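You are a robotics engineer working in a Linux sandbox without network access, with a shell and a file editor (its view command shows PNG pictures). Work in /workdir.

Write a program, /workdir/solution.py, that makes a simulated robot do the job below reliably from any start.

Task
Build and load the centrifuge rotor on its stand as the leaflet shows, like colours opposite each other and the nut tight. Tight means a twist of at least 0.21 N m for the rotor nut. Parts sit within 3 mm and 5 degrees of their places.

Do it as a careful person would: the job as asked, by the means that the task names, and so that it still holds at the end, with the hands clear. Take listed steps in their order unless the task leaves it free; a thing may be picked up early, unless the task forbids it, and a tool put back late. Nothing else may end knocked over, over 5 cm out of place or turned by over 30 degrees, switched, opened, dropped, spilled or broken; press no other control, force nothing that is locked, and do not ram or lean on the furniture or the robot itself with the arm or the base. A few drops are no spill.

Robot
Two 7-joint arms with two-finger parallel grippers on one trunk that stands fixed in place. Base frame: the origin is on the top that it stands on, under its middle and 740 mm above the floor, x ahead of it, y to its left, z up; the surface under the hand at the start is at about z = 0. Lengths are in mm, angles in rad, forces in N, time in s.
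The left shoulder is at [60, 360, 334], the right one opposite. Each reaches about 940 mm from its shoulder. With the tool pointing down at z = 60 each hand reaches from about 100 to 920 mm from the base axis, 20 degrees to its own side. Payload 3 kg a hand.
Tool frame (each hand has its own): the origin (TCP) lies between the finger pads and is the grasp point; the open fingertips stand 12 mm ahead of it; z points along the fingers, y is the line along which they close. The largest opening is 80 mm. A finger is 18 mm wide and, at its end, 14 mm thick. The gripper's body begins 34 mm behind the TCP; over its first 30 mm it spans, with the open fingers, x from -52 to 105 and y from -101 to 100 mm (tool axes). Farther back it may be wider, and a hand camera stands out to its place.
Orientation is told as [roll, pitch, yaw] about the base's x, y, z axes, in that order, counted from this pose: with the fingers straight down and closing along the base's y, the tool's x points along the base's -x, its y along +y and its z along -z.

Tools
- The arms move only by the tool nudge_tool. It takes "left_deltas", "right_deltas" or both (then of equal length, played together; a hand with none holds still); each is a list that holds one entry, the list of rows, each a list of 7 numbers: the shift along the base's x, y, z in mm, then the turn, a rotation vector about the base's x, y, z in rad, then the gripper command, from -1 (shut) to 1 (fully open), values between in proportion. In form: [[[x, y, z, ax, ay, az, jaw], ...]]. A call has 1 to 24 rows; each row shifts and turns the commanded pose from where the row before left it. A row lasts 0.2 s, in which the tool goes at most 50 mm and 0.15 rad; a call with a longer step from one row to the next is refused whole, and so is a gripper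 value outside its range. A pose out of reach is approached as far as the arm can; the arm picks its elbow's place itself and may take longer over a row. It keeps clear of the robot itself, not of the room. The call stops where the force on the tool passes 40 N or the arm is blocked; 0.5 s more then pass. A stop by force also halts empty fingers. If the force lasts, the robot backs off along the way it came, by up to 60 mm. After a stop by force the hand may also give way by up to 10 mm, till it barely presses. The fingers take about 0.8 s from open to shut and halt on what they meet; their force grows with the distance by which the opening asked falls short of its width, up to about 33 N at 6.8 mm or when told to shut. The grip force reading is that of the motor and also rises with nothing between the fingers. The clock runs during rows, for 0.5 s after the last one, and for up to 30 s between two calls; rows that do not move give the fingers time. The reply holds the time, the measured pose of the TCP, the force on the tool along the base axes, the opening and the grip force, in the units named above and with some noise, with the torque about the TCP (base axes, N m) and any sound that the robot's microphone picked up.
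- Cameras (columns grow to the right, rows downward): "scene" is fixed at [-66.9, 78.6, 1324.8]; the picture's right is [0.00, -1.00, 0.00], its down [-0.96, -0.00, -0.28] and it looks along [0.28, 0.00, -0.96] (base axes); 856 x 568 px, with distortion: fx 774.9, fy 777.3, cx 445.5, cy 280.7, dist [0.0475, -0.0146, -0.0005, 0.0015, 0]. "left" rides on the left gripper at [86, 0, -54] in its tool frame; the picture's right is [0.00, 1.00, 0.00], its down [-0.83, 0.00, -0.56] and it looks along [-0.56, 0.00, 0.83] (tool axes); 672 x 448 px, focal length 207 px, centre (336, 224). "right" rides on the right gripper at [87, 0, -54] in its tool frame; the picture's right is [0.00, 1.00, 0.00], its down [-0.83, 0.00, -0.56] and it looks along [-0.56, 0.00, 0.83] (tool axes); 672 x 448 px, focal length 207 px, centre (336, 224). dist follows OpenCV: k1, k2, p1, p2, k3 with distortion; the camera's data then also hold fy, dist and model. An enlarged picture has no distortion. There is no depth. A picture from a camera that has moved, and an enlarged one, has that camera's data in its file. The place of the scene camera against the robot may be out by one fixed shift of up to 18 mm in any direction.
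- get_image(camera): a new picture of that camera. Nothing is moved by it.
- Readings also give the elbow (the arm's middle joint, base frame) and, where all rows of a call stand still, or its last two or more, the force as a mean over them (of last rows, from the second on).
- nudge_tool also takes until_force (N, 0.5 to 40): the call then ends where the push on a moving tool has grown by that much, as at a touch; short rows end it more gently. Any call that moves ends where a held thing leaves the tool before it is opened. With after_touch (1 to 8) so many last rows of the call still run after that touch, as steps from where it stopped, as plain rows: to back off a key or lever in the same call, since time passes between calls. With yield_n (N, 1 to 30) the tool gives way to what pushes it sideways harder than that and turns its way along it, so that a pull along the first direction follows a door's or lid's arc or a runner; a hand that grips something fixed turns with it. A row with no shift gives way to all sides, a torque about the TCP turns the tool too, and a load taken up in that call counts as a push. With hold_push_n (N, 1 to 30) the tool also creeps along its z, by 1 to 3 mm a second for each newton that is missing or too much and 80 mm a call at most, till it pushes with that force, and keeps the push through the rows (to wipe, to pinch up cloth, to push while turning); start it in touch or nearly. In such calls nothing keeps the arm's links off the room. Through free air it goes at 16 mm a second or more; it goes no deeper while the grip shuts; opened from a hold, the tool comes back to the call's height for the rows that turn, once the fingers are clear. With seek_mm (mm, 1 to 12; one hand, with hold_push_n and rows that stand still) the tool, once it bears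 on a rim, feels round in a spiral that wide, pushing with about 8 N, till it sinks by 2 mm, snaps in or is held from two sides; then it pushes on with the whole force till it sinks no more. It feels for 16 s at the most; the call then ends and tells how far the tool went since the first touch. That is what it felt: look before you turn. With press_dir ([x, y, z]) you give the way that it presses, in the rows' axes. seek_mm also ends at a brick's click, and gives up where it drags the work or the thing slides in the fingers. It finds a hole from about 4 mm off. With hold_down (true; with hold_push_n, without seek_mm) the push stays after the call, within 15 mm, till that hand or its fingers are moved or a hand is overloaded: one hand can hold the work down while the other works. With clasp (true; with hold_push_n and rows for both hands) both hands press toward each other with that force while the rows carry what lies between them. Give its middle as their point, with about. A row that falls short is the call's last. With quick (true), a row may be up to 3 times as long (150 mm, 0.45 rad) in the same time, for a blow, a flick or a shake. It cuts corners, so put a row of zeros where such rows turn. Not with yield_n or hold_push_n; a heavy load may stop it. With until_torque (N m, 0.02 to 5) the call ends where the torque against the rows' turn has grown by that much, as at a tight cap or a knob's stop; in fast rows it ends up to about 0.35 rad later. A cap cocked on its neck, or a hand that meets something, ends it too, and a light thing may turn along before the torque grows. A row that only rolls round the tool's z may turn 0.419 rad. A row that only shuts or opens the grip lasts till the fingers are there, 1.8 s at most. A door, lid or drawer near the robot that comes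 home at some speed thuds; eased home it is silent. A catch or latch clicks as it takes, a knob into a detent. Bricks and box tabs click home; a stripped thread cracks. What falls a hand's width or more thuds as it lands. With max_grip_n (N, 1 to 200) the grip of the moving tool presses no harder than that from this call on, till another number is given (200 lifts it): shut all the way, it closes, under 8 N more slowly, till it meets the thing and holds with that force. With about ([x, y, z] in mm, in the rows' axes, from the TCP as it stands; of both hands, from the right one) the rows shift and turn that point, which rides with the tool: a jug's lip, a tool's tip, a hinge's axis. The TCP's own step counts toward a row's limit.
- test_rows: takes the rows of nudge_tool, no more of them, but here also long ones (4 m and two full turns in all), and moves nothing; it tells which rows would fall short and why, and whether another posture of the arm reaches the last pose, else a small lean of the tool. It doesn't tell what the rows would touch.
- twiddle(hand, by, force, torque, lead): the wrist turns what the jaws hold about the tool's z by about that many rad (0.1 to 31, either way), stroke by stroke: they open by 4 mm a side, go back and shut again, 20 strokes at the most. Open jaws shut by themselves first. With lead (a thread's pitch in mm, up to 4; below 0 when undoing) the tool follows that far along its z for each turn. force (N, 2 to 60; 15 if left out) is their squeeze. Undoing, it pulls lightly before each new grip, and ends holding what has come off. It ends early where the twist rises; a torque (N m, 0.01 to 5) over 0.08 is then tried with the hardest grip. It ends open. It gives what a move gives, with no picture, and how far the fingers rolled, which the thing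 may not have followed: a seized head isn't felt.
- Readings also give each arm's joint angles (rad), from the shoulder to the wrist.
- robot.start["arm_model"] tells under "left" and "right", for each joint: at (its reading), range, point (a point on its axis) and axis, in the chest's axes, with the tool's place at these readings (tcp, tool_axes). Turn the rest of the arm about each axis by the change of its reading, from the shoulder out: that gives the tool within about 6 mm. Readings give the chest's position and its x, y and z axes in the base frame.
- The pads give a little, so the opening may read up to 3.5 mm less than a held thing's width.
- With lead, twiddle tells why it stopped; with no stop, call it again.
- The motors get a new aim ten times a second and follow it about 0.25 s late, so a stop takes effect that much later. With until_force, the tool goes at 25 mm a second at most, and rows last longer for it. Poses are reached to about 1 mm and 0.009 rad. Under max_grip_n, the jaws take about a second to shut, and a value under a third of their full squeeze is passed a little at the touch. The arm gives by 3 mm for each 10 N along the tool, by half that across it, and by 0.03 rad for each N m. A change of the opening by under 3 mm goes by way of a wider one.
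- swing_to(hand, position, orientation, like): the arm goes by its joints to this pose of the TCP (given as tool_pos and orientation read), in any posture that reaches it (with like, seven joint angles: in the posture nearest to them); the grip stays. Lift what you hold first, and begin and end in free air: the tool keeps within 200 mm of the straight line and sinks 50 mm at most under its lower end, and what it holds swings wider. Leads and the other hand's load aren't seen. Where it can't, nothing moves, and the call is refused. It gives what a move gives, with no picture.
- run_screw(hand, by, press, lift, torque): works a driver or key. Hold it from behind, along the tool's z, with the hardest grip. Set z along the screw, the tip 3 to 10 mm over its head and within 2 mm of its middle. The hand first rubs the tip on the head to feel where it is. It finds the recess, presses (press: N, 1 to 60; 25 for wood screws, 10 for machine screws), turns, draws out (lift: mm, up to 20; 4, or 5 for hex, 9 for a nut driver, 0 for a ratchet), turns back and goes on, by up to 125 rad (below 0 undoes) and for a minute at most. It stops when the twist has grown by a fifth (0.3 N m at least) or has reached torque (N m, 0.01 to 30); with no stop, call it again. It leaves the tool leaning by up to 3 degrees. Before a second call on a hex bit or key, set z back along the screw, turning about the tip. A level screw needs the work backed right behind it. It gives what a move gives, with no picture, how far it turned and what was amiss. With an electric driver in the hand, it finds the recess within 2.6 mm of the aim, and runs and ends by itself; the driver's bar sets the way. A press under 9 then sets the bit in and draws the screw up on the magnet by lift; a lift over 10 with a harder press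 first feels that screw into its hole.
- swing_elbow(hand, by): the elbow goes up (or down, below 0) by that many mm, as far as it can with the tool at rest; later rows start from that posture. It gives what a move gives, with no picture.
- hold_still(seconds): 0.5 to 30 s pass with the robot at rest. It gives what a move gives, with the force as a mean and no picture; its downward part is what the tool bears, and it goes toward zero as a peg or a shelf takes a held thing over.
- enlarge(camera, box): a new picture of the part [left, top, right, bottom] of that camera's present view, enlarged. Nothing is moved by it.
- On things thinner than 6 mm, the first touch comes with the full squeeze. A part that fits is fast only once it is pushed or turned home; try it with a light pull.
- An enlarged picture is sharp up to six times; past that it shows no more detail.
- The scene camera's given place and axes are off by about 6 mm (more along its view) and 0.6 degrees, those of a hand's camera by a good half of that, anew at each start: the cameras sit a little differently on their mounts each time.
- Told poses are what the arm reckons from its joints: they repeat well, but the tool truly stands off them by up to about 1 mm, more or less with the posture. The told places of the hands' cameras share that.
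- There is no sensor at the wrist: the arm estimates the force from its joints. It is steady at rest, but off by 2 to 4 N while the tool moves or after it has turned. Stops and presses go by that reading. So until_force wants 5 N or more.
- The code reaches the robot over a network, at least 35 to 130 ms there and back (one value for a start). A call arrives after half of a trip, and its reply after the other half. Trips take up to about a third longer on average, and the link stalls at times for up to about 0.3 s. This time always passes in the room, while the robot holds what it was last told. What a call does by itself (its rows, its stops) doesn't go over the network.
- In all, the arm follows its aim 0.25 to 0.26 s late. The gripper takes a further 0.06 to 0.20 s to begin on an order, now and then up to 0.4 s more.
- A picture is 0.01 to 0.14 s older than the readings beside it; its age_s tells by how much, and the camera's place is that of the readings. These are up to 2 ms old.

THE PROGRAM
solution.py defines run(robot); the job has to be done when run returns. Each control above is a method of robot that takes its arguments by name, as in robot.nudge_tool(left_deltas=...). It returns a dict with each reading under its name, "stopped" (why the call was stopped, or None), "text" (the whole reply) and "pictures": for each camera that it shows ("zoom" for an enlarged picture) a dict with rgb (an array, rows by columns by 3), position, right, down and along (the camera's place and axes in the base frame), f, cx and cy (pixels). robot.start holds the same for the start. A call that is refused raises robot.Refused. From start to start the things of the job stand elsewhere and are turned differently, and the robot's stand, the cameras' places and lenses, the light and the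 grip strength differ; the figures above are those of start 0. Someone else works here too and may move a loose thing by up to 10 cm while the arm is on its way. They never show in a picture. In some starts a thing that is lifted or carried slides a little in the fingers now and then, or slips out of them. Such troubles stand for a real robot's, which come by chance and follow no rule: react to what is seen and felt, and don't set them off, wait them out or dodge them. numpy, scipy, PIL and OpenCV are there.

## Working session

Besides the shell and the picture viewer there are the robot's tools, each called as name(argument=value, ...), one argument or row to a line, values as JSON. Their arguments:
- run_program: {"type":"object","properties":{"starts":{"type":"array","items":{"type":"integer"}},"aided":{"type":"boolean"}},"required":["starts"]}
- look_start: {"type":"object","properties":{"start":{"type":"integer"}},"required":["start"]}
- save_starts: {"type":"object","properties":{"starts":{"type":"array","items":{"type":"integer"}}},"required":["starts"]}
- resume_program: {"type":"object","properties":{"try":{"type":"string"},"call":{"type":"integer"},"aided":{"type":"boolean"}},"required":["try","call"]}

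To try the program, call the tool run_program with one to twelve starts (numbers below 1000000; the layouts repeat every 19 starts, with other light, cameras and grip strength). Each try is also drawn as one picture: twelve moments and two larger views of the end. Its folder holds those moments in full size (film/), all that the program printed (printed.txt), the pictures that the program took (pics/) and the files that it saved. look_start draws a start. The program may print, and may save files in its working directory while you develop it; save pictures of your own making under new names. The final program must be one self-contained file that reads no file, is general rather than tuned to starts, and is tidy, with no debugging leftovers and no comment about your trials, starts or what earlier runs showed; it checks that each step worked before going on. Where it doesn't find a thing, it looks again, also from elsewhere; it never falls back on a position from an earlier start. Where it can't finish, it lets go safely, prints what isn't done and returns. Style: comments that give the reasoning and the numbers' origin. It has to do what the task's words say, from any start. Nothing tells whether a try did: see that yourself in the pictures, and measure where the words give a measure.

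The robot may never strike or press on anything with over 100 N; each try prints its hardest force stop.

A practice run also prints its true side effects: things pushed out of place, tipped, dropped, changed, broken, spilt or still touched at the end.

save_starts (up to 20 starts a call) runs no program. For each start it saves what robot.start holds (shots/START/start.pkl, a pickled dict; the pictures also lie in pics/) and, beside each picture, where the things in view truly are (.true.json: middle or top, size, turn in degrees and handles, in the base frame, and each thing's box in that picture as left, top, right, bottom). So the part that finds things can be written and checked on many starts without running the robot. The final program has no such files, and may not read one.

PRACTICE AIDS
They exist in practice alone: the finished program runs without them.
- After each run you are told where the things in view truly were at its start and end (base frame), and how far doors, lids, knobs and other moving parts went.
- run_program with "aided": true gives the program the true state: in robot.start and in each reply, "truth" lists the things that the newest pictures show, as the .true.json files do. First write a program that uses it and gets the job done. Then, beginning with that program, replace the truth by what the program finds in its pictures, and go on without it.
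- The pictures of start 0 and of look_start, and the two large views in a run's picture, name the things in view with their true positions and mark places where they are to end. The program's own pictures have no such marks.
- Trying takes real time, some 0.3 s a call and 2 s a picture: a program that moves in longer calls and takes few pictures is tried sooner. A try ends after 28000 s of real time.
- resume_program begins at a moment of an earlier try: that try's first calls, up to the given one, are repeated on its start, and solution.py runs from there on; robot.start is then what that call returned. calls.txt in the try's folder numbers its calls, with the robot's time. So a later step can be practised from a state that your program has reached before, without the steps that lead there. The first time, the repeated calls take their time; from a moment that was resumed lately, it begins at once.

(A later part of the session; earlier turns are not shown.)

```bash
cd /workdir && sed -n 1,280p src/70_job.py
```

```text
# ------------------------------------------------------------------------------------------------
# The job
# ------------------------------------------------------------------------------------------------

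HOVER = 45.0      # the hand looks at a part from this far above its grip
FINGER_GAP = 8.0  # open fingers stand this far off a part
LEAD = 1.25       # the spindle's thread is M8
STROKE = 3.0      # the wrist's turn on the nut; under half a turn, as a glide goes back the short way round
ROLL_SPARE = 0.4  # kept from the wrist's stop, near which the other joints take over and pull the tool aside
TIGHT = 0.4       # N m: about twice the 0.21 asked for, and far under the 1.4 that turn the stand on the bench
PROOFS = (0.3, 0.27, 0.24)  # N m: the nut is tight if it bears one of these in a slow pull
LIKE = 0.35       # a fit with less likeness is not believed: true ones have 0.5 to 0.9, false ones under 0.25
TRIES = 8         # at each step

# The left hand's lookouts (x, y, yaw), 300 mm up; the right one's mirror them. The camera looks
# along the tool's -x, so yaw 0 shows the far side of the bench and a half turn the near side.
LOOKOUTS = [(420, 30, 0), (450, 330, 0), (450, 330, -3.1), (340, 60, -3.1), (235, 110, -3.1)]
PITCHES = np.radians([0, 13, -13, 26, -26, 37, -37, 48, -48])  # past 26 one way or 48 the other, the gripper meets the bench


class Step:
    """A line of the leaflet: a part of some kind goes onto a host.

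    seat is the place of the part's foot in the host's axes, and entry how far it slides down to get there.
    """

    def __init__(self, kind, host, seat, entry):
        self.kind, self.host, self.seat, self.entry = kind, host, seat, entry
        self.part = Part(kind, host.at(seat), host.axes)  # the part as it will sit
        self.tries = 0  # how often a part has been brought over the seat

    def met_by(self, part):
        """Whether a part, as it was seen, is down in the seat and in its middle.

        The plays of yoke, bucket and adapter can add up to 4 mm, which no further try may take out.
        """
        miss = part.top - self.part.top
        return abs(miss[2]) < 2.5 and length(miss[:2]) < 2 + self.tries


def leaflet(stand):
    """The steps in order. Buckets hang by their flanges; adapters are sleeves, so a tube stands on its bucket's floor."""
    yoke = Step(YOKE, stand, 100 * UP, 46)
    buckets = [Step(BUCKET, yoke.part, ring - 63 * UP, 73) for ring in RINGS]
    reds = [Step(RED, bucket.part, 51 * UP, 34) for bucket in buckets[1::2]]
    greens = [Step(GREEN, bucket.part, 51 * UP, 34) for bucket in buckets[::2]]
    tubes = [Step(TUBE, red.part, -45 * UP, 91) for red in reds]
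    return [yoke, Step(WASHER, yoke.part, 28 * UP, 18), Step(NUT, yoke.part, 36 * UP, 10),
            *buckets, *reds, *greens, *tubes]


def spin(part, angle):
    """The freedom to turn about the upright, for the parts on which it shows."""
    return turns(angle * UP) if part.kind.square or part.lying else []


def opening_for(kind, aside=0.0):
    """The opening that clears a part which is `aside` mm off the middle between the fingers."""
    return np.minimum(2 * (kind.radius + FINGER_GAP + np.abs(aside)), 80)


def hand_room(bench, opening, positions, axes, without, rise):
    """Least distance of the opened hand from other things, at each pose and on the way straight up."""
    gaps = []
    for height in np.arange(0, rise + 1, 12):
        body = carried(GRIPPER, positions + height * UP, axes), GRIPPER[:, 3]
        fingers = carried(finger_balls(opening), positions + height * UP, axes), FINGERS[:, 3]
        gaps += [bench.gap(*body), bench.gap(*fingers, without, table=False),
                 bench.foot_gap(*body), bench.foot_gap(*fingers)]
    return np.min(gaps, 0)


def on_bench(part):
    return part.lying or part.position[2] < 2


def grips(part):
    """Tool poses that grip a part by the round at its top, each with the fingers' slant to the part's axis.

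    A flat part in a corner can be gripped from aside: one finger then sweeps it out toward the
    other. The last value is how far that takes it along the closing line.
    """
    kind, axis = part.kind, part.axes[:, 2]
    yaws = bearing(axis) + np.array([0, np.pi]) if part.lying else YAWS
    asides = (36 - kind.radius) * np.array([0, 1, -1] if kind in (WASHER, NUT) and on_bench(part) else [0])
    yaws, pitches, asides = (a.ravel() for a in np.meshgrid(yaws, PITCHES, asides))
    axes = tool_axes(yaws, pitches)
    slants = np.arccos(np.clip(-axes[:, :, 2] @ axis, -1, 1))

    def corner(angle):  # how far a leaning finger, 18 mm wide, reaches past the TCP
        return FINGERTIP * np.cos(angle) + 9 * np.abs(np.sin(angle))

    positions = part.at(np.outer(kind.hold - FINGERTIP + corner(slants), UP)) + asides[:, None] * axes[:, :, 1]
    positions[:, 2] = np.maximum(positions[:, 2], corner(pitches) + 1.5)
    return positions, axes, slants, asides


def lift(part):
    """How far a part goes straight up: one that stands in the tubes' stand or in a seat has to clear it."""
    return HOVER if on_bench(part) else 75.0


class Job:
    def __init__(self, robot):
        self.robot, self.rng, self.bench = robot, np.random.default_rng(0), Bench(robot.start)
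        self.hands = left, right = Hand(robot, "left"), Hand(robot, "right")
        left.other, right.other = right, left
        self.steps = leaflet(Part(STAND, np.zeros(3)))  # those still to do; laid out once the stand is found
        self.rounds = 0     # of looking around
        self.busy = left    # the hand last sent somewhere
        self.aim = left.position, left.axes  # the pose that it was sent to
        self.failed = []    # such poses at setbacks
        self.source = None  # the part last picked, as it stood
        self.doubted = []   # places where a part seemed to have turned up

    # ---- getting about

    def go(self, hand, q):
        """Take one arm to a posture, with the other out of its way."""
        self.busy, self.aim, other = hand, hand.chain.pose(q), hand.other
        parked = other.chain.parked(self.aim[0])
        if np.abs(other.q - parked)[slice(None) if parked[0] else [1, 3, 5]].max() > 0.1:  # far off, any twist will do
            if length((hand.position - other.chain.shoulder)[:2]) < 260:  # a shoulder that twists sweeps its housing round
                travel(hand, hand.chain.parked(hand.position), self.bench, self.rng)
            travel(other, parked, self.bench, self.rng)
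        travel(hand, q, self.bench, self.rng)

    def reach(self, hand, position, axes):
        """Go to a pose above the work, to look from there. Tells whether there was room for that."""
        room = hand_room(self.bench, hand.width, position[None], axes[None], [], 0)
        way = choose([hand], position[None, None], axes[None], worry(room, 5, 10), self.bench, self.rng)
        if way:
            self.go(hand, way.postures[0])
            hand.rest()
        return way is not None

    def shyness(self, positions, axes):
        """A cost for poses like those in which something went wrong, so that the next try differs."""
        return sum(10.0 * (length(positions - place) < 120) * (length(turn_between(tool, axes)) < 0.3)
                   for place, tool in self.failed)

    # ---- looking

    def look_around(self):
        """Wide pictures from all lookouts. Later rounds shift them, to see behind what hid a part."""
        views, again = [], self.rounds > 0
        self.rounds += 1
        for hand in self.hands:
            for x, y, yaw in LOOKOUTS:
                shift = self.rng.uniform(-1, 1, 3) * again
                if self.reach(hand, np.array([x + 15 * shift[0], hand.chain.side * y + 50 * shift[1], 300]),
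                              tool_axes(hand.chain.side * (yaw + 0.2 * (shift[2] + abs(shift[2]))))):
                    views.append((hand, hand.wide()))
        if self.bench.stand is None:
            merit, stand = max(spot(STAND, [view for _, view in views]), key=lambda pair: pair[0], default=(0, None))
            if merit < 0.7:
                raise Setback("the rotor stand is not to be seen")
            self.bench.boxes[0][2][2] = 130  # only the spindle is higher than a tube
            stands = [self.calibrate(hand, stand) for hand in self.hands[::-1]]
            yaw = wrap(stands[0].yaw + wrap(stands[1].yaw - stands[0].yaw, np.pi / 2) / 2, np.pi / 2)
            self.lay_out(Part(STAND, np.mean([s.position for s in stands], 0), turn(yaw * UP)))
            for hand, view in views:
                view.remount(hand.mount)
        else:
            self.follow_rotor()
        wanted = {kind: sum(step.kind is kind for step in self.steps)
                  for kind in (YOKE, BUCKET, TUBE, RED, GREEN, WASHER, NUT)}
        survey([view for _, view in views], self.bench, wanted)

    def lay_out(self, stand):
        """Set all seats, filled or not, on the stand as it is."""
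        steps, done = leaflet(stand), len(self.bench.fitted)
        steps[done].tries = self.steps[0].tries
        self.bench.stand, self.bench.fitted, self.steps = stand, [step.part for step in steps[:done]], steps[done:]

    def follow_rotor(self):
        """The stand is loose on the bench and the yoke has 4 degrees of play: if they shift, the seats go along."""
        base, hand = (self.bench.fitted or [self.bench.stand])[0], self.busy
        if self.reach(hand, self.bench.stand.top + 50 * UP, tool_axes(-2.0 * hand.chain.side)):
            seen = self.examine(hand, base, shifts(12 * X, 12 * Y) + turns(0.15 * UP), margin=12)
            if seen and length(seen.at(RINGS) - base.at(RINGS)).max() > 1.5:  # less may be the picture's error
                self.lay_out(Part(STAND, seen.position * (1, 1, 0), seen.axes))

    def calibrate(self, hand, stand):
        """Find the camera's error on its mount, together with the stand's place, which is returned.

        Turning the hand over the spindle swings the camera's error round while the stand stays put.
        """
        marks, unknown, side = [], np.zeros(9), hand.chain.side

        def placed(values):
            return stand.moved(np.array([*values[6:8], 0, 0, 0, values[8]]), stand.position)

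        def misses(values):
            """Springs hold the mount, 4 times as stiff as its stated error: the marks of a view don't err each by itself."""
            for mark in marks:
                mark.view.remount(values[:6])
            return np.concatenate([4 * values[:6] / [4, 4, 4, 0.005, 0.005, 0.005],
                                   *(mark.misses(placed(values), 3) for mark in marks)])

        for offset, yaw in (((0, 0, 250), -2.9), ((0, 0, 178), -2.9), ((0, 0, 178), -1.7),
                            ((0, 0, 178), -0.5), ((0, 0, 178), 0.7), ((30, 70 * side, 220), 0)):
            if not self.reach(hand, placed(unknown).position + offset, tool_axes(side * yaw)):
                continue
            view = hand.zoom(placed(unknown).at([(70, 70, 0), (70, -70, 0), (-70, 70, 0), (-70, -70, 0), 146 * UP]), 12)
            seen, like = fit(placed(unknown), view, shifts(9 * X, 9 * Y, 7 * UP), fine=turns(*0.03 * np.eye(3)))
            if like > LIKE:
                marks.append(Marks(view, seen, seen.outline(view), 2))
                unknown = least_squares(misses, unknown, x_scale=[1, 1, 1, 0.005, 0.005, 0.005, 1, 1, 0.01]).x
                hand.mount = unknown[:6]
        if len(marks) < 4:
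            raise Setback(f"the {hand.name} camera could not be calibrated")
        return placed(unknown)

    def examine(self, hand, part, freedoms, fine=(), margin=8):
        """A part as a close picture shows it, or None if it isn't there."""
        others = [hand.fingers(), *self.bench.screens(part)]
        if hand.held and hand.held.kind is not part.kind:
            others.append(hand.load())
        seen, like = fit(part, hand.zoom(part.corners(), margin), freedoms, others, fine=fine)
        return seen if like > LIKE else None

    def sightings(self, hand, step):
        """What is in a seat or just above it (None for nothing), as seen from one side after another."""
        raised = step.part.moved(np.array([0, 0, 3, 0, 0, 0]), step.part.top)
        for yaw in (-0.4, -2.0, -3.1):
            if self.reach(hand, step.part.top + 70 * UP, tool_axes(hand.chain.side * yaw)):
                yield self.examine(hand, raised, shifts(3 * X, 3 * Y, 8 * UP), spin(raised, 0.03))

    # ---- picking

    def plan_pick(self, part, bench):
        """The best way to grip a part, or None. Upright fingers are best; washer and nut go on with no others."""
        positions, axes, slants, asides = grips(part)
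        room = hand_room(bench, opening_for(part.kind, asides), positions, axes, [part], lift(part))
        hanging = axes[:, :, 0] @ part.axes[:, 2] < -0.55  # with the part upright the camera would hang below it
        extra = (4 * worry(room, 0, 22) + 8 * worry(room, 0, 6) + 6 * (asides != 0) + self.shyness(positions, axes)
                 + (slants > 0.1) * (5 if part.kind in (WASHER, NUT) else 1.5) + 4 * slants + 3 * hanging)
        stations = positions[:, None] + np.outer([HOVER, 0, lift(part)], UP)
        return choose(self.hands, stations, axes, np.where(slants < 1.6, extra, np.inf), bench, self.rng)

    def grip(self, part, way):
        """Go to a part, see exactly where it is and shut the fingers on it."""
        hand, kind = way.hand, part.kind
        self.go(hand, way.postures[0])
        aside = grips(part)[3][way.number]
        hand.jaws(opening_for(kind, aside))
        news = [p for p in strangers(hand.wide(), self.bench, part.position)
                if all(length(p.position - place) > 15 for place in self.doubted)]
        self.doubted += [p.position for p in news]
        play, angle = (15, 0.35) if part.lying else (8, 0.08)  # how far the survey may be out
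        seen = None if news else self.examine(hand, part, shifts(play * X, play * Y) + spin(part, angle), margin=play)
        if seen is None:
            self.bench.missed += [] if news else [part.top]
            raise Setback(f"things have been moved near the {kind.name}")
        position, axes = (options[way.number] for options in grips(seen)[:2])
        hand.move(position + (2 * kind.radius + 10 if part.lying else kind.height - kind.hold + 22) * UP, axes)
        hand.glide(position, axes, step=8, until_force=8)
        if length(hand.position - position) > 3:
            raise Setback(f"the fingers did not get down to the {kind.name}")
        hand.shut_on(kind)
        hand.take(Part(kind, seen.position + aside * axes[:, 1], seen.axes))

    def pick(self, parts):
        """Grip and lift the first of these loose parts that a hand can get at. Returns the hand."""
        for part in parts:
            way = self.plan_pick(part, self.bench)
            if way:
                self.grip(part, way)
                self.bench.loose.remove(part)
                hand = way.hand
                self.source = hand.load()
                for away in hand.position[:2] - self.bench.shoulders:
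                    if length(away) < part.kind.reach + 85:  # a ring of the yoke could catch on that arm's foot
                        hand.move(hand.position + (*(12 * unit(away)), 2), step=4)
                hand.move(hand.position + lift(part) * UP, step=12)
                return hand
            self.bench.missed.append(part.top)
        raise Setback("no such part is to be seen where a hand can get at it")
```

```bash
cd /workdir && sed -n 281,543p src/70_job.py; cat dev/90_debug.py
```

```text
    # ---- placing

    def plan_put(self, hand, place, yaws, rise, without, axes=np.eye(3)):
        """The best way to a place for the held part, from `rise` above it, among these turns of it; or None."""
        positions, tools = hand.pose_for(place, turn(np.outer(yaws, UP)) @ axes)
        extra = 4 * worry(hand_room(self.bench, opening_for(hand.held.kind), positions, tools, without, rise), 2, 15)
        extra += self.shyness(positions, tools)
        return choose([hand], np.stack([positions + rise * UP, positions], 1), tools, extra, self.bench, self.rng)

    def check_grip(self, hand, trusted):
        """Measure how the held part sits: it may have slid down between the pads, or swung about their line.

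        One picture tells depth only to 2 mm or so, which is worse than a trusted grip is known
        beforehand. So a mere slide is the reading of choice, unless a free fit is much more alike.
        """
        hand.rest()
        y, load = hand.axes[:, 1], hand.load()
        others, sunk = [hand.fingers(), *self.bench.screens(load)], Part(load.kind, load.position - 2 * UP, load.axes)
        for play in (1, 3):
            view = hand.zoom(load.corners(), 8 * play)
            slid, slid_like = fit(sunk, view, shifts(3.5 * UP), others, fine=shifts(y) + spin(load, 0.03))
            free, free_like = fit(load, view, shifts(3 * play * np.cross(y, UP), y, 5 * play * UP) + turns(0.1 * play * y),
                                  others, fine=spin(load, 0.03))
            if trusted and slid_like > max(LIKE, free_like - 0.2):
                return hand.take(slid)
            if free_like > LIKE:
                return hand.take(free)
        raise Setback(f"the {load.kind.name} is not in the fingers as it was")

    def lower(self, hand, height, pace):
        """Slide the held part down till the tool is at this height. Tells whether it got there.

        An edge that catches is tried once more, slowly, before the hand feels round for the hole.
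        """
        for attempt in range(3):
            if attempt == 2:
                self.seek(hand)
            hand.glide(hand.position + (height - 1 - hand.position[2]) * UP, step=1.5 if attempt else pace,
                       until_force=10)
            if hand.position[2] < height + 2:
                return True
        return False

    def perch(self, hand, height):
        """Set the nut over the spindle's pointed end, which it meets with the tool at this height."""
        hand.glide(hand.position + (height - 2.5 - hand.position[2]) * UP, step=2, until_force=8)
        if hand.position[2] > height - 1:
            self.seek(hand)
        return hand.position[2] <= height - 1

    def seek(self, hand):
        hand.rows(np.zeros((2, 6)), hold_push_n=10, seek_mm=3, press_dir=[0, 0, -1])

    def insert(self, hand, step):
        """Bring the held part into its seat, the nut onto the first turn of its thread.

        Returns False, with nothing moved, if this grip doesn't allow that.
        """
        kind, host = step.kind, step.host
        yaws = host.yaw + YAWS[::6 if kind.square else 1]
        if kind is NUT:  # the wrist needs room for a whole stroke, to have the nut on before the jaws first open
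            seeds = hand.chain.plain(*hand.pose_for(step.part.position, turn(np.outer(yaws, UP))))
            yaws = yaws[hand.chain.roll_left(seeds) > STROKE + ROLL_SPARE]
        way = self.plan_put(hand, step.part.position, yaws, step.entry + 18, [host])
        if way is None or kind in (WASHER, NUT) and lean(-hand.held.axes[:, 2]) > 0.05:
            return False
        step.tries += 1
        self.go(hand, way.postures[0])
        for attempt in range(3):
            self.check_grip(hand, trusted=attempt == 0 and not self.source.lying)
            seen = self.examine(hand, host, shifts(4 * X, 4 * Y), shifts(1.5 * UP) + spin(host, 0.03))
            if seen is None:
                raise Setback(f"the {host.kind.name} is not in its place")
            if kind is TUBE:  # its tip finds the bore by itself, and so it pulls adapter and bucket to the middle
                seen = host
            position, tool = hand.pose_for(seen.at(step.seat), turn((yaws[way.number] + seen.yaw - host.yaw) * UP))
            for height in step.entry + np.array([10, 6, 3] if kind in (YOKE, WASHER, NUT) else [10, 4]):
                hand.move(position + height * UP, tool)  # each stage makes up for what the last one missed
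            if kind is NUT:
                arrived = self.perch(hand, position[2] + step.entry)
            else:
                arrived = self.lower(hand, position[2], 2.5 if step.entry < 20 else 5)
            if arrived:
                return True
            hand.move(hand.position + (position[2] + step.entry + 18 - hand.position[2]) * UP, step=8)
        raise Setback(f"the {kind.name} does not go in")

    def stroke(self, hand, angle, torque, **options):
        """Grip the nut, turn it down its thread and open again.

        Tells whether the twist grew by `torque` within a radian: a nut that goes further was still loose.
        """
        hand.shut_on(NUT)
        angle, before = min(angle, hand.chain.roll_left(hand.q) - ROLL_SPARE), hand.axes
        row = np.array([0, 0, -LEAD / (2 * np.pi), 0, 0, -1]) * angle / 24
        stopped = hand.rows([row] * 24, until_torque=torque, **options)["stopped"]
        hand.jaws(opening_for(NUT))
        return "torque" in (stopped or "") and length(turn_between(before, hand.axes)) < 1

    def tighten(self, hand, seated):
        """Run the nut down and pull it tight. The hand comes holding it on the thread, and ends open.

        The twist is reckoned from the joints and may jump for a moment, and a weak grip slips before
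        TIGHT. So the last millimetre, under two strokes of thread, gets four strokes or two that stop at once.
        """
        nut, hand.held, owed = hand.load(), None, 4
        yaw = bearing(hand.axes[:, 1]) - np.pi / 2
        wound_back = tool_axes(yaw + STROKE + ROLL_SPARE - hand.chain.roll_left(hand.q))
        for _ in range(30):  # twice the strokes that the 8 mm of thread take
            height = nut.position[2] - seated.position[2]
            push = {"hold_push_n": 5} if height > 6 else {}  # helps the first turn to take
            felt = self.stroke(hand, STROKE, TIGHT, **push)
            seen = self.examine(hand, nut, shifts(2 * X, 2 * Y, 3 * UP))
            if seen is None:
                raise Setback("the nut is not on its thread")
            nut = Part(NUT, [*seated.position[:2], seen.position[2]])
            hand.move(nut.at(NUT.hold * UP), wound_back)
            if nut.position[2] < seated.position[2] + 1:
                owed -= 2 if felt else 1
            if owed <= 0:
                break
        else:
            raise Setback("the nut does not run down")
        if not any(self.stroke(hand, 0.8, torque) for torque in PROOFS):
            raise Setback("the nut does not come tight")

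    def let_go(self, hand, kind):
        hand.held = None
        hand.jaws(opening_for(kind))
        hand.move(hand.position + 30 * UP, step=12)

    def put_down(self, hand):
        """Stand the held part on a roomy piece of the bench that both hands reach with ease.

        Failing that it goes back as it was, and so does a tube, which can't stand by itself.
        """
        kind, ground = hand.held.kind, grid((230, -330), (450, 330))[::3, ::3]
        room = self.bench.gap(ground[..., None, :] + np.outer([10, 50, 90], UP), np.zeros(3), table=False)
        merit = np.where(room > kind.reach + 15, np.minimum(room, 120) - 0.1 * np.abs(ground[..., 1]), -1)
        places = [(Part(kind, point), YAWS) for _, _, point in peaks(merit[None], ground, 0, 80, 3) if kind is not TUBE]
        for place, yaws in [*places, (self.source, np.zeros(1) if self.source.lying else YAWS)]:
            way = self.plan_put(hand, place.position, yaws, lift(place), [], place.axes)
            if way:
                break
        else:
            raise Setback(f"there is nowhere to put the {kind.name}")
        self.go(hand, way.postures[0])
        if not place.lying:
            with contextlib.suppress(Setback):  # the touch makes up for a height that could not be measured
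                self.check_grip(hand, trusted=False)
        if hand.held:
            place = Part(kind, place.position, turn(yaws[way.number] * UP) @ place.axes)
            position, tool = hand.pose_for(place.position, place.axes)
            hand.move(position + (lift(place) - 10) * UP, tool)
            hand.glide(position - 2 * UP, tool, step=4, until_force=6)
            self.bench.loose.append(place)
            self.let_go(hand, kind)

    # ---- the steps

    def make_room(self):
        """Move aside each part that the growing rotor would bar the hands from, before it does."""
        for part in list(self.bench.loose):
            if part.kind in (BUCKET, RED, GREEN) and length((part.position - self.bench.stand.position)[:2]) < 200:
                later = copy.copy(self.bench)
                turn_of = max(i for i, step in enumerate(self.steps) if step.kind is part.kind)
                later.fitted = self.bench.fitted + [step.part for step in self.steps[:turn_of]]
                later.loose = [p for p in later.loose if any(step.kind is p.kind for step in self.steps[turn_of:])]
                then = self.plan_pick(part, later)
                if then is None or then.cost > 6:  # a steep grip in a tight spot
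                    now = self.plan_pick(part, self.bench)
                    if now and (then is None or now.cost < then.cost - 2):
                        self.put_down(self.pick([part]))

    def fit_in(self, step):
        """Fetch the nearest part for a step and bring it to its seat, if need be with a new grip. Returns the hand."""
        hand = self.pick(sorted(self.bench.of(step.kind), key=lambda p: length(p.position - step.part.position)))
        if not self.insert(hand, step):
            self.put_down(hand)
            hand = self.pick(self.bench.of(step.kind)[-1:])
            if not self.insert(hand, step):
                raise Setback(f"the {hand.name} hand cannot reach the seat")
        return hand

    def do(self, step):
        seated, left = step.part, None
        if step.tries:  # an earlier try may have left its part in the seat, or caught just above it
            hand = self.hands[int(seated.position[1] < 0)]
            seen = [part for part in self.sightings(hand, step) if part]
            left = next((a for a, b in itertools.combinations(seen, 2) if length(a.top - b.top) < 2.5), None)
        if left and step.kind is NUT:
            way = self.plan_pick(left, self.bench)
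            if way is None:
                raise Setback("the nut is out of reach")
            self.grip(left, way)
            hand = way.hand
        elif left and step.met_by(left):
            return
        else:
            self.bench.loose += [left] if left else []
            hand = self.fit_in(step)
        if step.kind is NUT:
            self.tighten(hand, seated)
        self.let_go(hand, step.kind)
        seen = self.examine(hand, seated, shifts(3 * X, 3 * Y, 6 * UP), spin(seated, 0.03))
        if not any(part and step.met_by(part) for part in itertools.chain([seen], self.sightings(hand, step))):
            raise Setback(f"the {step.kind.name} is not in its seat")

    def free_hands(self):
        """Get clear of whatever the hands are at, and put down what they hold."""
        for hand in self.hands:
            if hand.held is None and hand.opening == 0:
                hand.jaws(max(hand.width + 2 * FINGER_GAP, 40))
            if hand.position[2] < 200:
                hand.glide(hand.position + (95 if hand.held else 60) * UP, step=10, until_force=15)
        for hand in self.hands:
            if hand.held:
                self.put_down(hand)

    def work(self, surveyed=False):
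        """Take the steps in order. After a setback the hands are freed and the bench is surveyed anew."""
        tries = 0
        while self.steps and tries < TRIES:
            try:
                if not surveyed:
                    self.free_hands()
                    self.look_around()
                    self.make_room()
                    surveyed = True
                self.do(self.steps[0])
                self.bench.fitted.append(self.steps.pop(0).part)
                tries = 0
                if self.bench.fitted[-1].kind is NUT:
                    self.follow_rotor()
            except (Setback, self.robot.Refused) as trouble:
                print(f"Setback at the {self.steps[0].kind.name}: {trouble}.")
                self.bench.mishaps.append(self.busy.position)
                self.failed.append(self.aim)
                tries, surveyed = tries + 1, False

    def withdraw(self):
        """End with empty hands, high over the bench."""
        for _ in range(3):
            try:
                self.free_hands()
                for hand in (self.busy, self.busy.other):
                    travel(hand, hand.chain.parked(hand.position), self.bench, self.rng)
                return
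            except (Setback, self.robot.Refused) as trouble:
                print(f"Setback in drawing back: {trouble}.")


def run(robot):
    job = Job(robot)
    for hand in job.hands:  # up from the start, clear of the leaflet's top edge at 270 mm
        hand.glide(hand.position + max(330 - hand.position[2], 5) * UP, step=40)
    job.work()
    job.withdraw()
    if job.steps:
        print("Not done: " + ", ".join(step.kind.name for step in job.steps) + ".")
    else:
        print("The rotor is built and loaded, and its nut is tight.")


# ---------------- debugging layer (practice only) ----------------
import pickle as _pk, time as _tm, os as _os
_LOG=open('log.txt','a'); _ST={'n':0,'truth':{},'t':0,'last':{}}
def _p(*a):
    print('[%.0f]'%_ST['t'],*[np.round(x,2).tolist() if isinstance(x,np.ndarray) else round(float(x),2) if isinstance(x,(float,np.floating)) else x for x in a],file=_LOG,flush=True)
_fit=fit
def fit(part,view,freedoms,others=(),pivot=None,fine=(),**k):
    r,l=_fit(part,view,freedoms,others,pivot,fine,**k)
    _ST['n']+=1; im=view.rgb[...,::-1].copy()
    for P,c in((part,(255,128,0)),(r,(0,255,255))):
        for u in view.project(P.at(P.outline(view,others)[0])): cv2.circle(im,(int(round(u[0])),int(round(u[1]))),0 if c[0] else 1,c,-1)
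    cv2.putText(im,'%d %s %.2f'%(_ST['n'],part.kind.name,l),(6,20),0,.7,(0,255,0),2); cv2.imwrite('fit%03d.jpg'%_ST['n'],im)
    pl=lambda P:(P.kind.name,P.position,P.axes,[(b.low,b.high) for b in P.kind.solids] if P.kind.name=='screen' else 0)
    _pk.dump(dict(png=cv2.imencode('.jpg',view.rgb,[1,98])[1],eye=view.eye,axes=view.axes,f=view.f,centre=view.centre,part=pl(part),others=[pl(o) for o in others],freedoms=freedoms,fine=fine,pivot=pivot,res=pl(r),like=l),open('fit%03d.pkl'%_ST['n'],'wb'))
    if part.kind is not STAND or len(fine)!=3: _p('  fit',_ST['n'],part.kind.name,l,'top',r.top,'d',r.top-part.top,'turn',np.degrees(turn_between(part.axes,r.axes)))
    return r,l
_read=Hand.read
def _rd(self,reply):
    _ST['t']=reply.get('time',0); self.force=np.array(reply[self.name+'_ft_force']); self.moment=np.array(reply[self.name+'_moment']); self.gf=reply[self.name+'_grasp_force']
    r=_read(self,reply)
    if reply.get('stopped') or 'sound' in str(reply.get('text','')).lower(): _p('  STOP',self.name,reply.get('stopped'),self.position,'F',self.force,'w',self.width,[l for l in reply['text'].split('\n') if 'sound' in l.lower() or 'hear' in l.lower()])
    return r
Hand.read=_rd
_glide=Hand.glide
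def _gl(self,position,axes=None,step=20.0,**o):
    r=_glide(self,position,axes,step,**o)
    _p('  glide',self.name,'at',self.position,'miss',self.position-position,'rot',0 if axes is None else np.degrees(turn_between(axes,self.axes)),'F',self.force,'w',self.width)
    return r
Hand.glide=_gl
def _wrapm(cls,name,after=None):
    f=getattr(cls,name)
    def g(self,*a,**k):
        t=_tm.process_time(); r=f(self,*a,**k)
        _p(name,*(after(self,r,*a) if after else ()),'cpu',_tm.process_time()-t); return r
    setattr(cls,name,g)
_wrapm(Job,'look_around',lambda s,r:['mounts',[np.round(h.mount*[1,1,1,1000,1000,1000],1).tolist() for h in s.hands],[(p.kind.name[:5]+'_LY'*int(p.lying),*p.position[:2].round().astype(int).tolist()) for p in s.bench.loose],'stand',s.bench.stand.position])
def _way(r):
    if not r: return ['NONE']
    ax=r.hand.chain.pose(r.postures[0])[1]
    return [r.hand.name,'yaw',np.degrees(bearing(ax[:,1])-np.pi/2),'lean',np.degrees(lean(-ax[:,2])),'cost',r.cost,r.postures[0]]
_wrapm(Job,'plan_pick',lambda s,r,part,b:[part.kind.name+(' LYING' if part.lying else '')+('' if b is s.bench else ' LATER'),part.position]+_way(r))
_survey=survey
def survey(views,bench,wanted):
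    _pk.dump(dict(views=[dict(png=cv2.imencode('.jpg',v.rgb,[1,98])[1],eye=v.eye,axes=v.axes,f=v.f,centre=v.centre,clear=np.packbits(v.clear)) for v in views],wanted={k.name:n for k,n in wanted.items()},
        fitted=[(p.kind.name,p.position,p.axes) for p in [bench.stand,*bench.fitted]],truth=dict(_ST['last'])),open('survey_%03d.pkl'%_CALLS[0],'wb'))
    return _survey(views,bench,wanted)
_reach=Job.reach
def _rc(self,hand,position,axes):
    t=_tm.process_time(); r=_reach(self,hand,position,axes)
    if not r or abs(hand.q[2])>0.35 or abs(hand.q[4])>0.35: _p('  NOTE reach',hand.name,position.round(),r,hand.q,'cpu',_tm.process_time()-t)
    return r
Job.reach=_rc
_wrapm(Job,'check_grip',lambda s,r,hand,*a:['held',hand.held.position,'tilt',np.degrees(lean(hand.held.axes[:,2]*[1,1,-1]))])
_wrapm(Job,'calibrate',lambda s,r,hand,*a:[hand.name,r.position,np.degrees(r.yaw)])
_wrapm(Job,'plan_put',lambda s,r,hand,*a:['held',hand.held.position]+_way(r))
_route=route
def route(hand,goal,bench,rng):
    t=_tm.process_time(); r=_route(hand,goal,bench,rng)
    if len(r)>3 or _tm.process_time()-t>2: _p('  route',hand.name,len(r),'cpu',_tm.process_time()-t)
    return r
_wrapm(Job,'put_down',lambda s,r,hand:[s.bench.loose[-1].position])
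_wrapm(Job,'stroke',lambda s,r,hand,a,t:[a,t,r,hand.q])
_rows=Hand.rows
def _rw(self,rows,**o):
    r=_rows(self,rows,**o)
    if 'until_torque' in o: _p('  roll',self.position,'F',self.force,'grip',self.gf,'w',self.width)
    return r
Hand.rows=_rw
_wrapm(Job,'lay_out',lambda s,r,st:['NOTE',st.position,np.degrees(st.yaw)])
_str=strangers
def strangers(view,bench,middle):
    r=_str(view,bench,middle)
    if r: _p('  strangers',[(p.kind.name,p.position.round().tolist()) for p in r]); cv2.imwrite('str%03d.jpg'%_ST['n'],view.rgb[...,::-1])
    return r
_do=Job.do
_CALLS=[0]
class _Count:
    def __init__(s,r): s.r=r; s.start=r.start; s.Refused=r.Refused
    def __getattr__(s,n):
        f=getattr(s.r,n)
        def g(**k):
            r=f(**k); _CALLS[0]+=1
            T=r.get('truth') or []
            for t in (T.get('things',[]) if isinstance(T,dict) else T):
                if isinstance(t,dict) and any(w in t['name'] for w in ('rotor','tube','washer')):
                    key=(t['name'],*np.round(np.array(t['centre'])/6).tolist(),round(t.get('tilt',0)/5)); _ST['last'][key]=(_CALLS[0],t)
                    if t.get('tilt',0)>8 and t['centre'][2]<40 and key not in _ST['truth']: _p('  TRUTH tilted',t['name'],t['centre'],t['tilt'],t['yaw'])
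                    _ST['truth'][key]=1
            return r
        return g
def _save(job,tag):
    import zlib
    c,job.bench.clutter=job.bench.clutter,None
    pl=lambda P:None if P is None else (P.kind.name,P.position,P.axes)
    _pk.dump(dict(stand=pl(job.bench.stand),loose=[pl(p) for p in job.bench.loose],steps=[1]*(13-len(job.steps))+[None]*len(job.steps),boxes=job.bench.boxes,walls=job.bench.walls,rack=job.bench.rack,
        mounts=[h.mount for h in job.hands],opening=[h.opening for h in job.hands],held=[pl(h.held) for h in job.hands],start=_ST['start']),open('state_%s.pkl'%tag,'wb'))
    job.bench.clutter=c
def _dodo(self,step,*a):
    _p('STEP',13-len(self.steps)+self.steps.index(step),step.kind.name,'call',_CALLS[0]); _save(self,'%03d'%_CALLS[0])
    return _do(self,step,*a)
Job.do=_dodo
_RESUME=None
def _resume(robot):
    D=_pk.loads(_RESUME); now=robot.start; K={k.name:k for k in (STAND,YOKE,WASHER,NUT,BUCKET,RED,GREEN,TUBE)}
    mk=lambda t:None if t is None else Part(K[t[0]],t[1],t[2])
    _ST['start']=D['start']; robot.start=D['start']
    for p in robot.start['pictures'].values(): p['rgb']=np.zeros((*p['shape'],3),np.uint8)
    job=Job(robot); b=job.bench
    b.stand,b.loose,b.boxes,b.walls,b.rack=mk(D['stand']),[mk(t) for t in D['loose']],D['boxes'],D['walls'],D['rack']
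    job.steps=leaflet(b.stand); job.rounds=1
    for t in D['steps']:
        if t: b.fitted.append(job.steps.pop(0).part)
    for p in robot.start['pictures'].values(): p['rgb']=None
    for h,m,o,t in zip(job.hands,D['mounts'],D['opening'],D['held']):
        h.mount,h.opening,h.held=m,o,mk(t); h.lens=dict(h.lens,rgb=np.zeros((*h.lens['shape'],3),np.uint8))
    for h in job.hands: h.rest()
    return job
_run=run
def run(robot):
    import builtins
    pr=builtins.print
    def both(*a,**k):
        if 'file' not in k: _p('PRINT',*a)
        pr(*a,**k)
    globals()['print']=both
    robot=_Count(robot)
    if _RESUME: return globals().get('_experiment',lambda j:(j.work(True),j.withdraw(),print('left',len(j.steps))))(_resume(robot))
    _ST['start']={k:v for k,v in robot.start.items() if k!='truth'}
    _ST['start']['pictures']={k:dict(v,rgb=None,shape=v['rgb'].shape[:2]) for k,v in robot.start['pictures'].items()}
    _run(robot)
```

```bash
cd /workdir && cp -r src v/src_ctx8 && awk 'length>120{print FILENAME": "FNR": "length}' src/*.py; python3 -m pyflakes --version 2>/dev/null; python3 -m pycodestyle --version 2>/dev/null; cat dev/off.py | head -60; cat /tmp/mem.py
```

```text
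src/20_shapes.py: 114: 123
src/20_shapes.py: 177: 129
src/30_vision.py: 69: 124
src/30_vision.py: 131: 124
src/45_survey.py: 91: 124
src/60_plan.py: 26: 121
src/60_plan.py: 39: 121
src/70_job.py: 19: 125
src/70_job.py: 43: 122
src/70_job.py: 124: 123
src/70_job.py: 196: 125
src/70_job.py: 303: 123
import sys,os,pickle,glob,numpy as np
os.chdir('/tmp')
src=''.join(open(f).read() for f in sorted(glob.glob('/workdir/src/*.py')))
exec(compile(src,'sol','exec'))
K={k.name:k for k in (STAND,YOKE,WASHER,NUT,BUCKET,RED,GREEN,TUBE)}
def load_job(path):
    D=pickle.load(open('/workdir/'+path,'rb'))
    class R: start=D['start']; Refused=KeyError
    for p in R.start['pictures'].values(): p['rgb']=np.zeros((*p['shape'],3),np.uint8)
    job=Job(R); b=job.bench; mk=lambda t:Part(K[t[0]],t[1],t[2])
    b.stand,b.loose,b.boxes,b.walls,b.rack=mk(D['stand']),[mk(t) for t in D['loose']],D['boxes'],D['walls'],D['rack']
    job.steps=leaflet(b.stand)
    for t in D['steps']:
        if t: b.fitted.append(job.steps.pop(0).part)
    return job
def desc(r):
    if not r: return 'NONE'
    ax=r.hand.chain.pose(r.postures[0])[1]
    return '%s yaw %.0f lean %.0f camz %.2f cost %.1f q %s'%(r.hand.name,np.degrees(bearing(ax[:,1])-np.pi/2),np.degrees(lean(-ax[:,2])),ax[2,0],r.cost,r.postures[0].round(2))
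def fake_grip(way,part):
    h=way.hand; pos,ax=(o[way.number] for o in grips(part)[:2]); h.position,h.axes,h.q=pos,ax,way.postures[1]; h.take(part); return h
def load_survey(path):
    D=pickle.load(open('/workdir/'+path,'rb')); views=[]
    for v in D['views']:
        rgb=cv2.imdecode(v['png'],1); ax=v['axes']
        o=Overview(dict(rgb=rgb,position=v['eye'],right=ax[:,0],down=ax[:,1],along=ax[:,2],f=v['f'],cx=v['centre'][0]+.5,cy=v['centre'][1]+.5),np.zeros(6),np.zeros((0,4)))
        o.clear=np.unpackbits(v['clear'])[:rgb.shape[0]*rgb.shape[1]].reshape(rgb.shape[:2])[:283].copy(); views.append(o)
    return D,views
def draw(view,parts,scale=2):
    im=cv2.resize(view.rgb[...,::-1],None,fx=scale,fy=scale,interpolation=cv2.INTER_CUBIC)
    for P in parts:
        for u in view.project(P.at(P.outline(view)[0])): cv2.circle(im,(int(round((u[0]+.5)*scale-.5)),int(round((u[1]+.5)*scale-.5))),0,(0,255,255),-1)
    return im
def load_fit(path):
    D=pickle.load(open(path,'rb')); ax=D['axes']
    v=View(dict(rgb=cv2.imdecode(D['png'],1),position=D['eye'],right=ax[:,0],down=ax[:,1],along=ax[:,2],f=D['f'],cx=D['centre'][0]+.5,cy=D['centre'][1]+.5))
    mk=lambda t:Part(screen(*[Block(*b) for b in t[3]]) if t[0]=='screen' else K[t[0]],t[1],t[2])
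    return D,v,mk(D['part']),[mk(t) for t in D['others']],mk(D['res'])
exec(open('/workdir/dev/off.py').read())
import tracemalloc,time,resource
print('base rss',rss())
tracemalloc.start()
def m(name,f):
    tracemalloc.reset_peak(); a=tracemalloc.get_traced_memory()[0]; t=time.process_time(); r=f(); c,p=tracemalloc.get_traced_memory()
    print(name,'kept %d peak %d MB, %.1fs rss %d'%((c-a)/1e6,(p-a)/1e6,time.process_time()-t,rss()),flush=True); return r
job=load_job('runs/044_start84/state_135.pkl'); b=job.bench
print(len(job.hands[0].chain.radius))
w=m('plan_pick',lambda:job.plan_pick(b.of(YOKE)[0],b)); print(desc(w))
w=m('plan_pick nut',lambda:job.plan_pick(b.of(NUT)[0],b)); print(desc(w))
D,views=m('load',lambda:load_survey(sorted(glob.glob('/workdir/runs/044_start84/survey*'))[0][9:]))
m('spot stand',lambda:spot(STAND,views))
m('survey',lambda:survey(views,b,{K[k]:n for k,n in D['wanted'].items()}))
print([(p.kind.name[:3],*p.position[:2].round(1).tolist()) for p in b.loose])
print(sorted(views[0].fields))
for n in (7,20,23):
    D,v,p,o,r=load_fit('/workdir/runs/044_start84/fit%03d.pkl'%n); r=m('fit%d'%n,lambda:fit(p,v,D['freedoms'],o,fine=D['fine'])); print(r[0].top,r[1])
print('maxrss',resource.getrusage(0).ru_maxrss//1024)
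```

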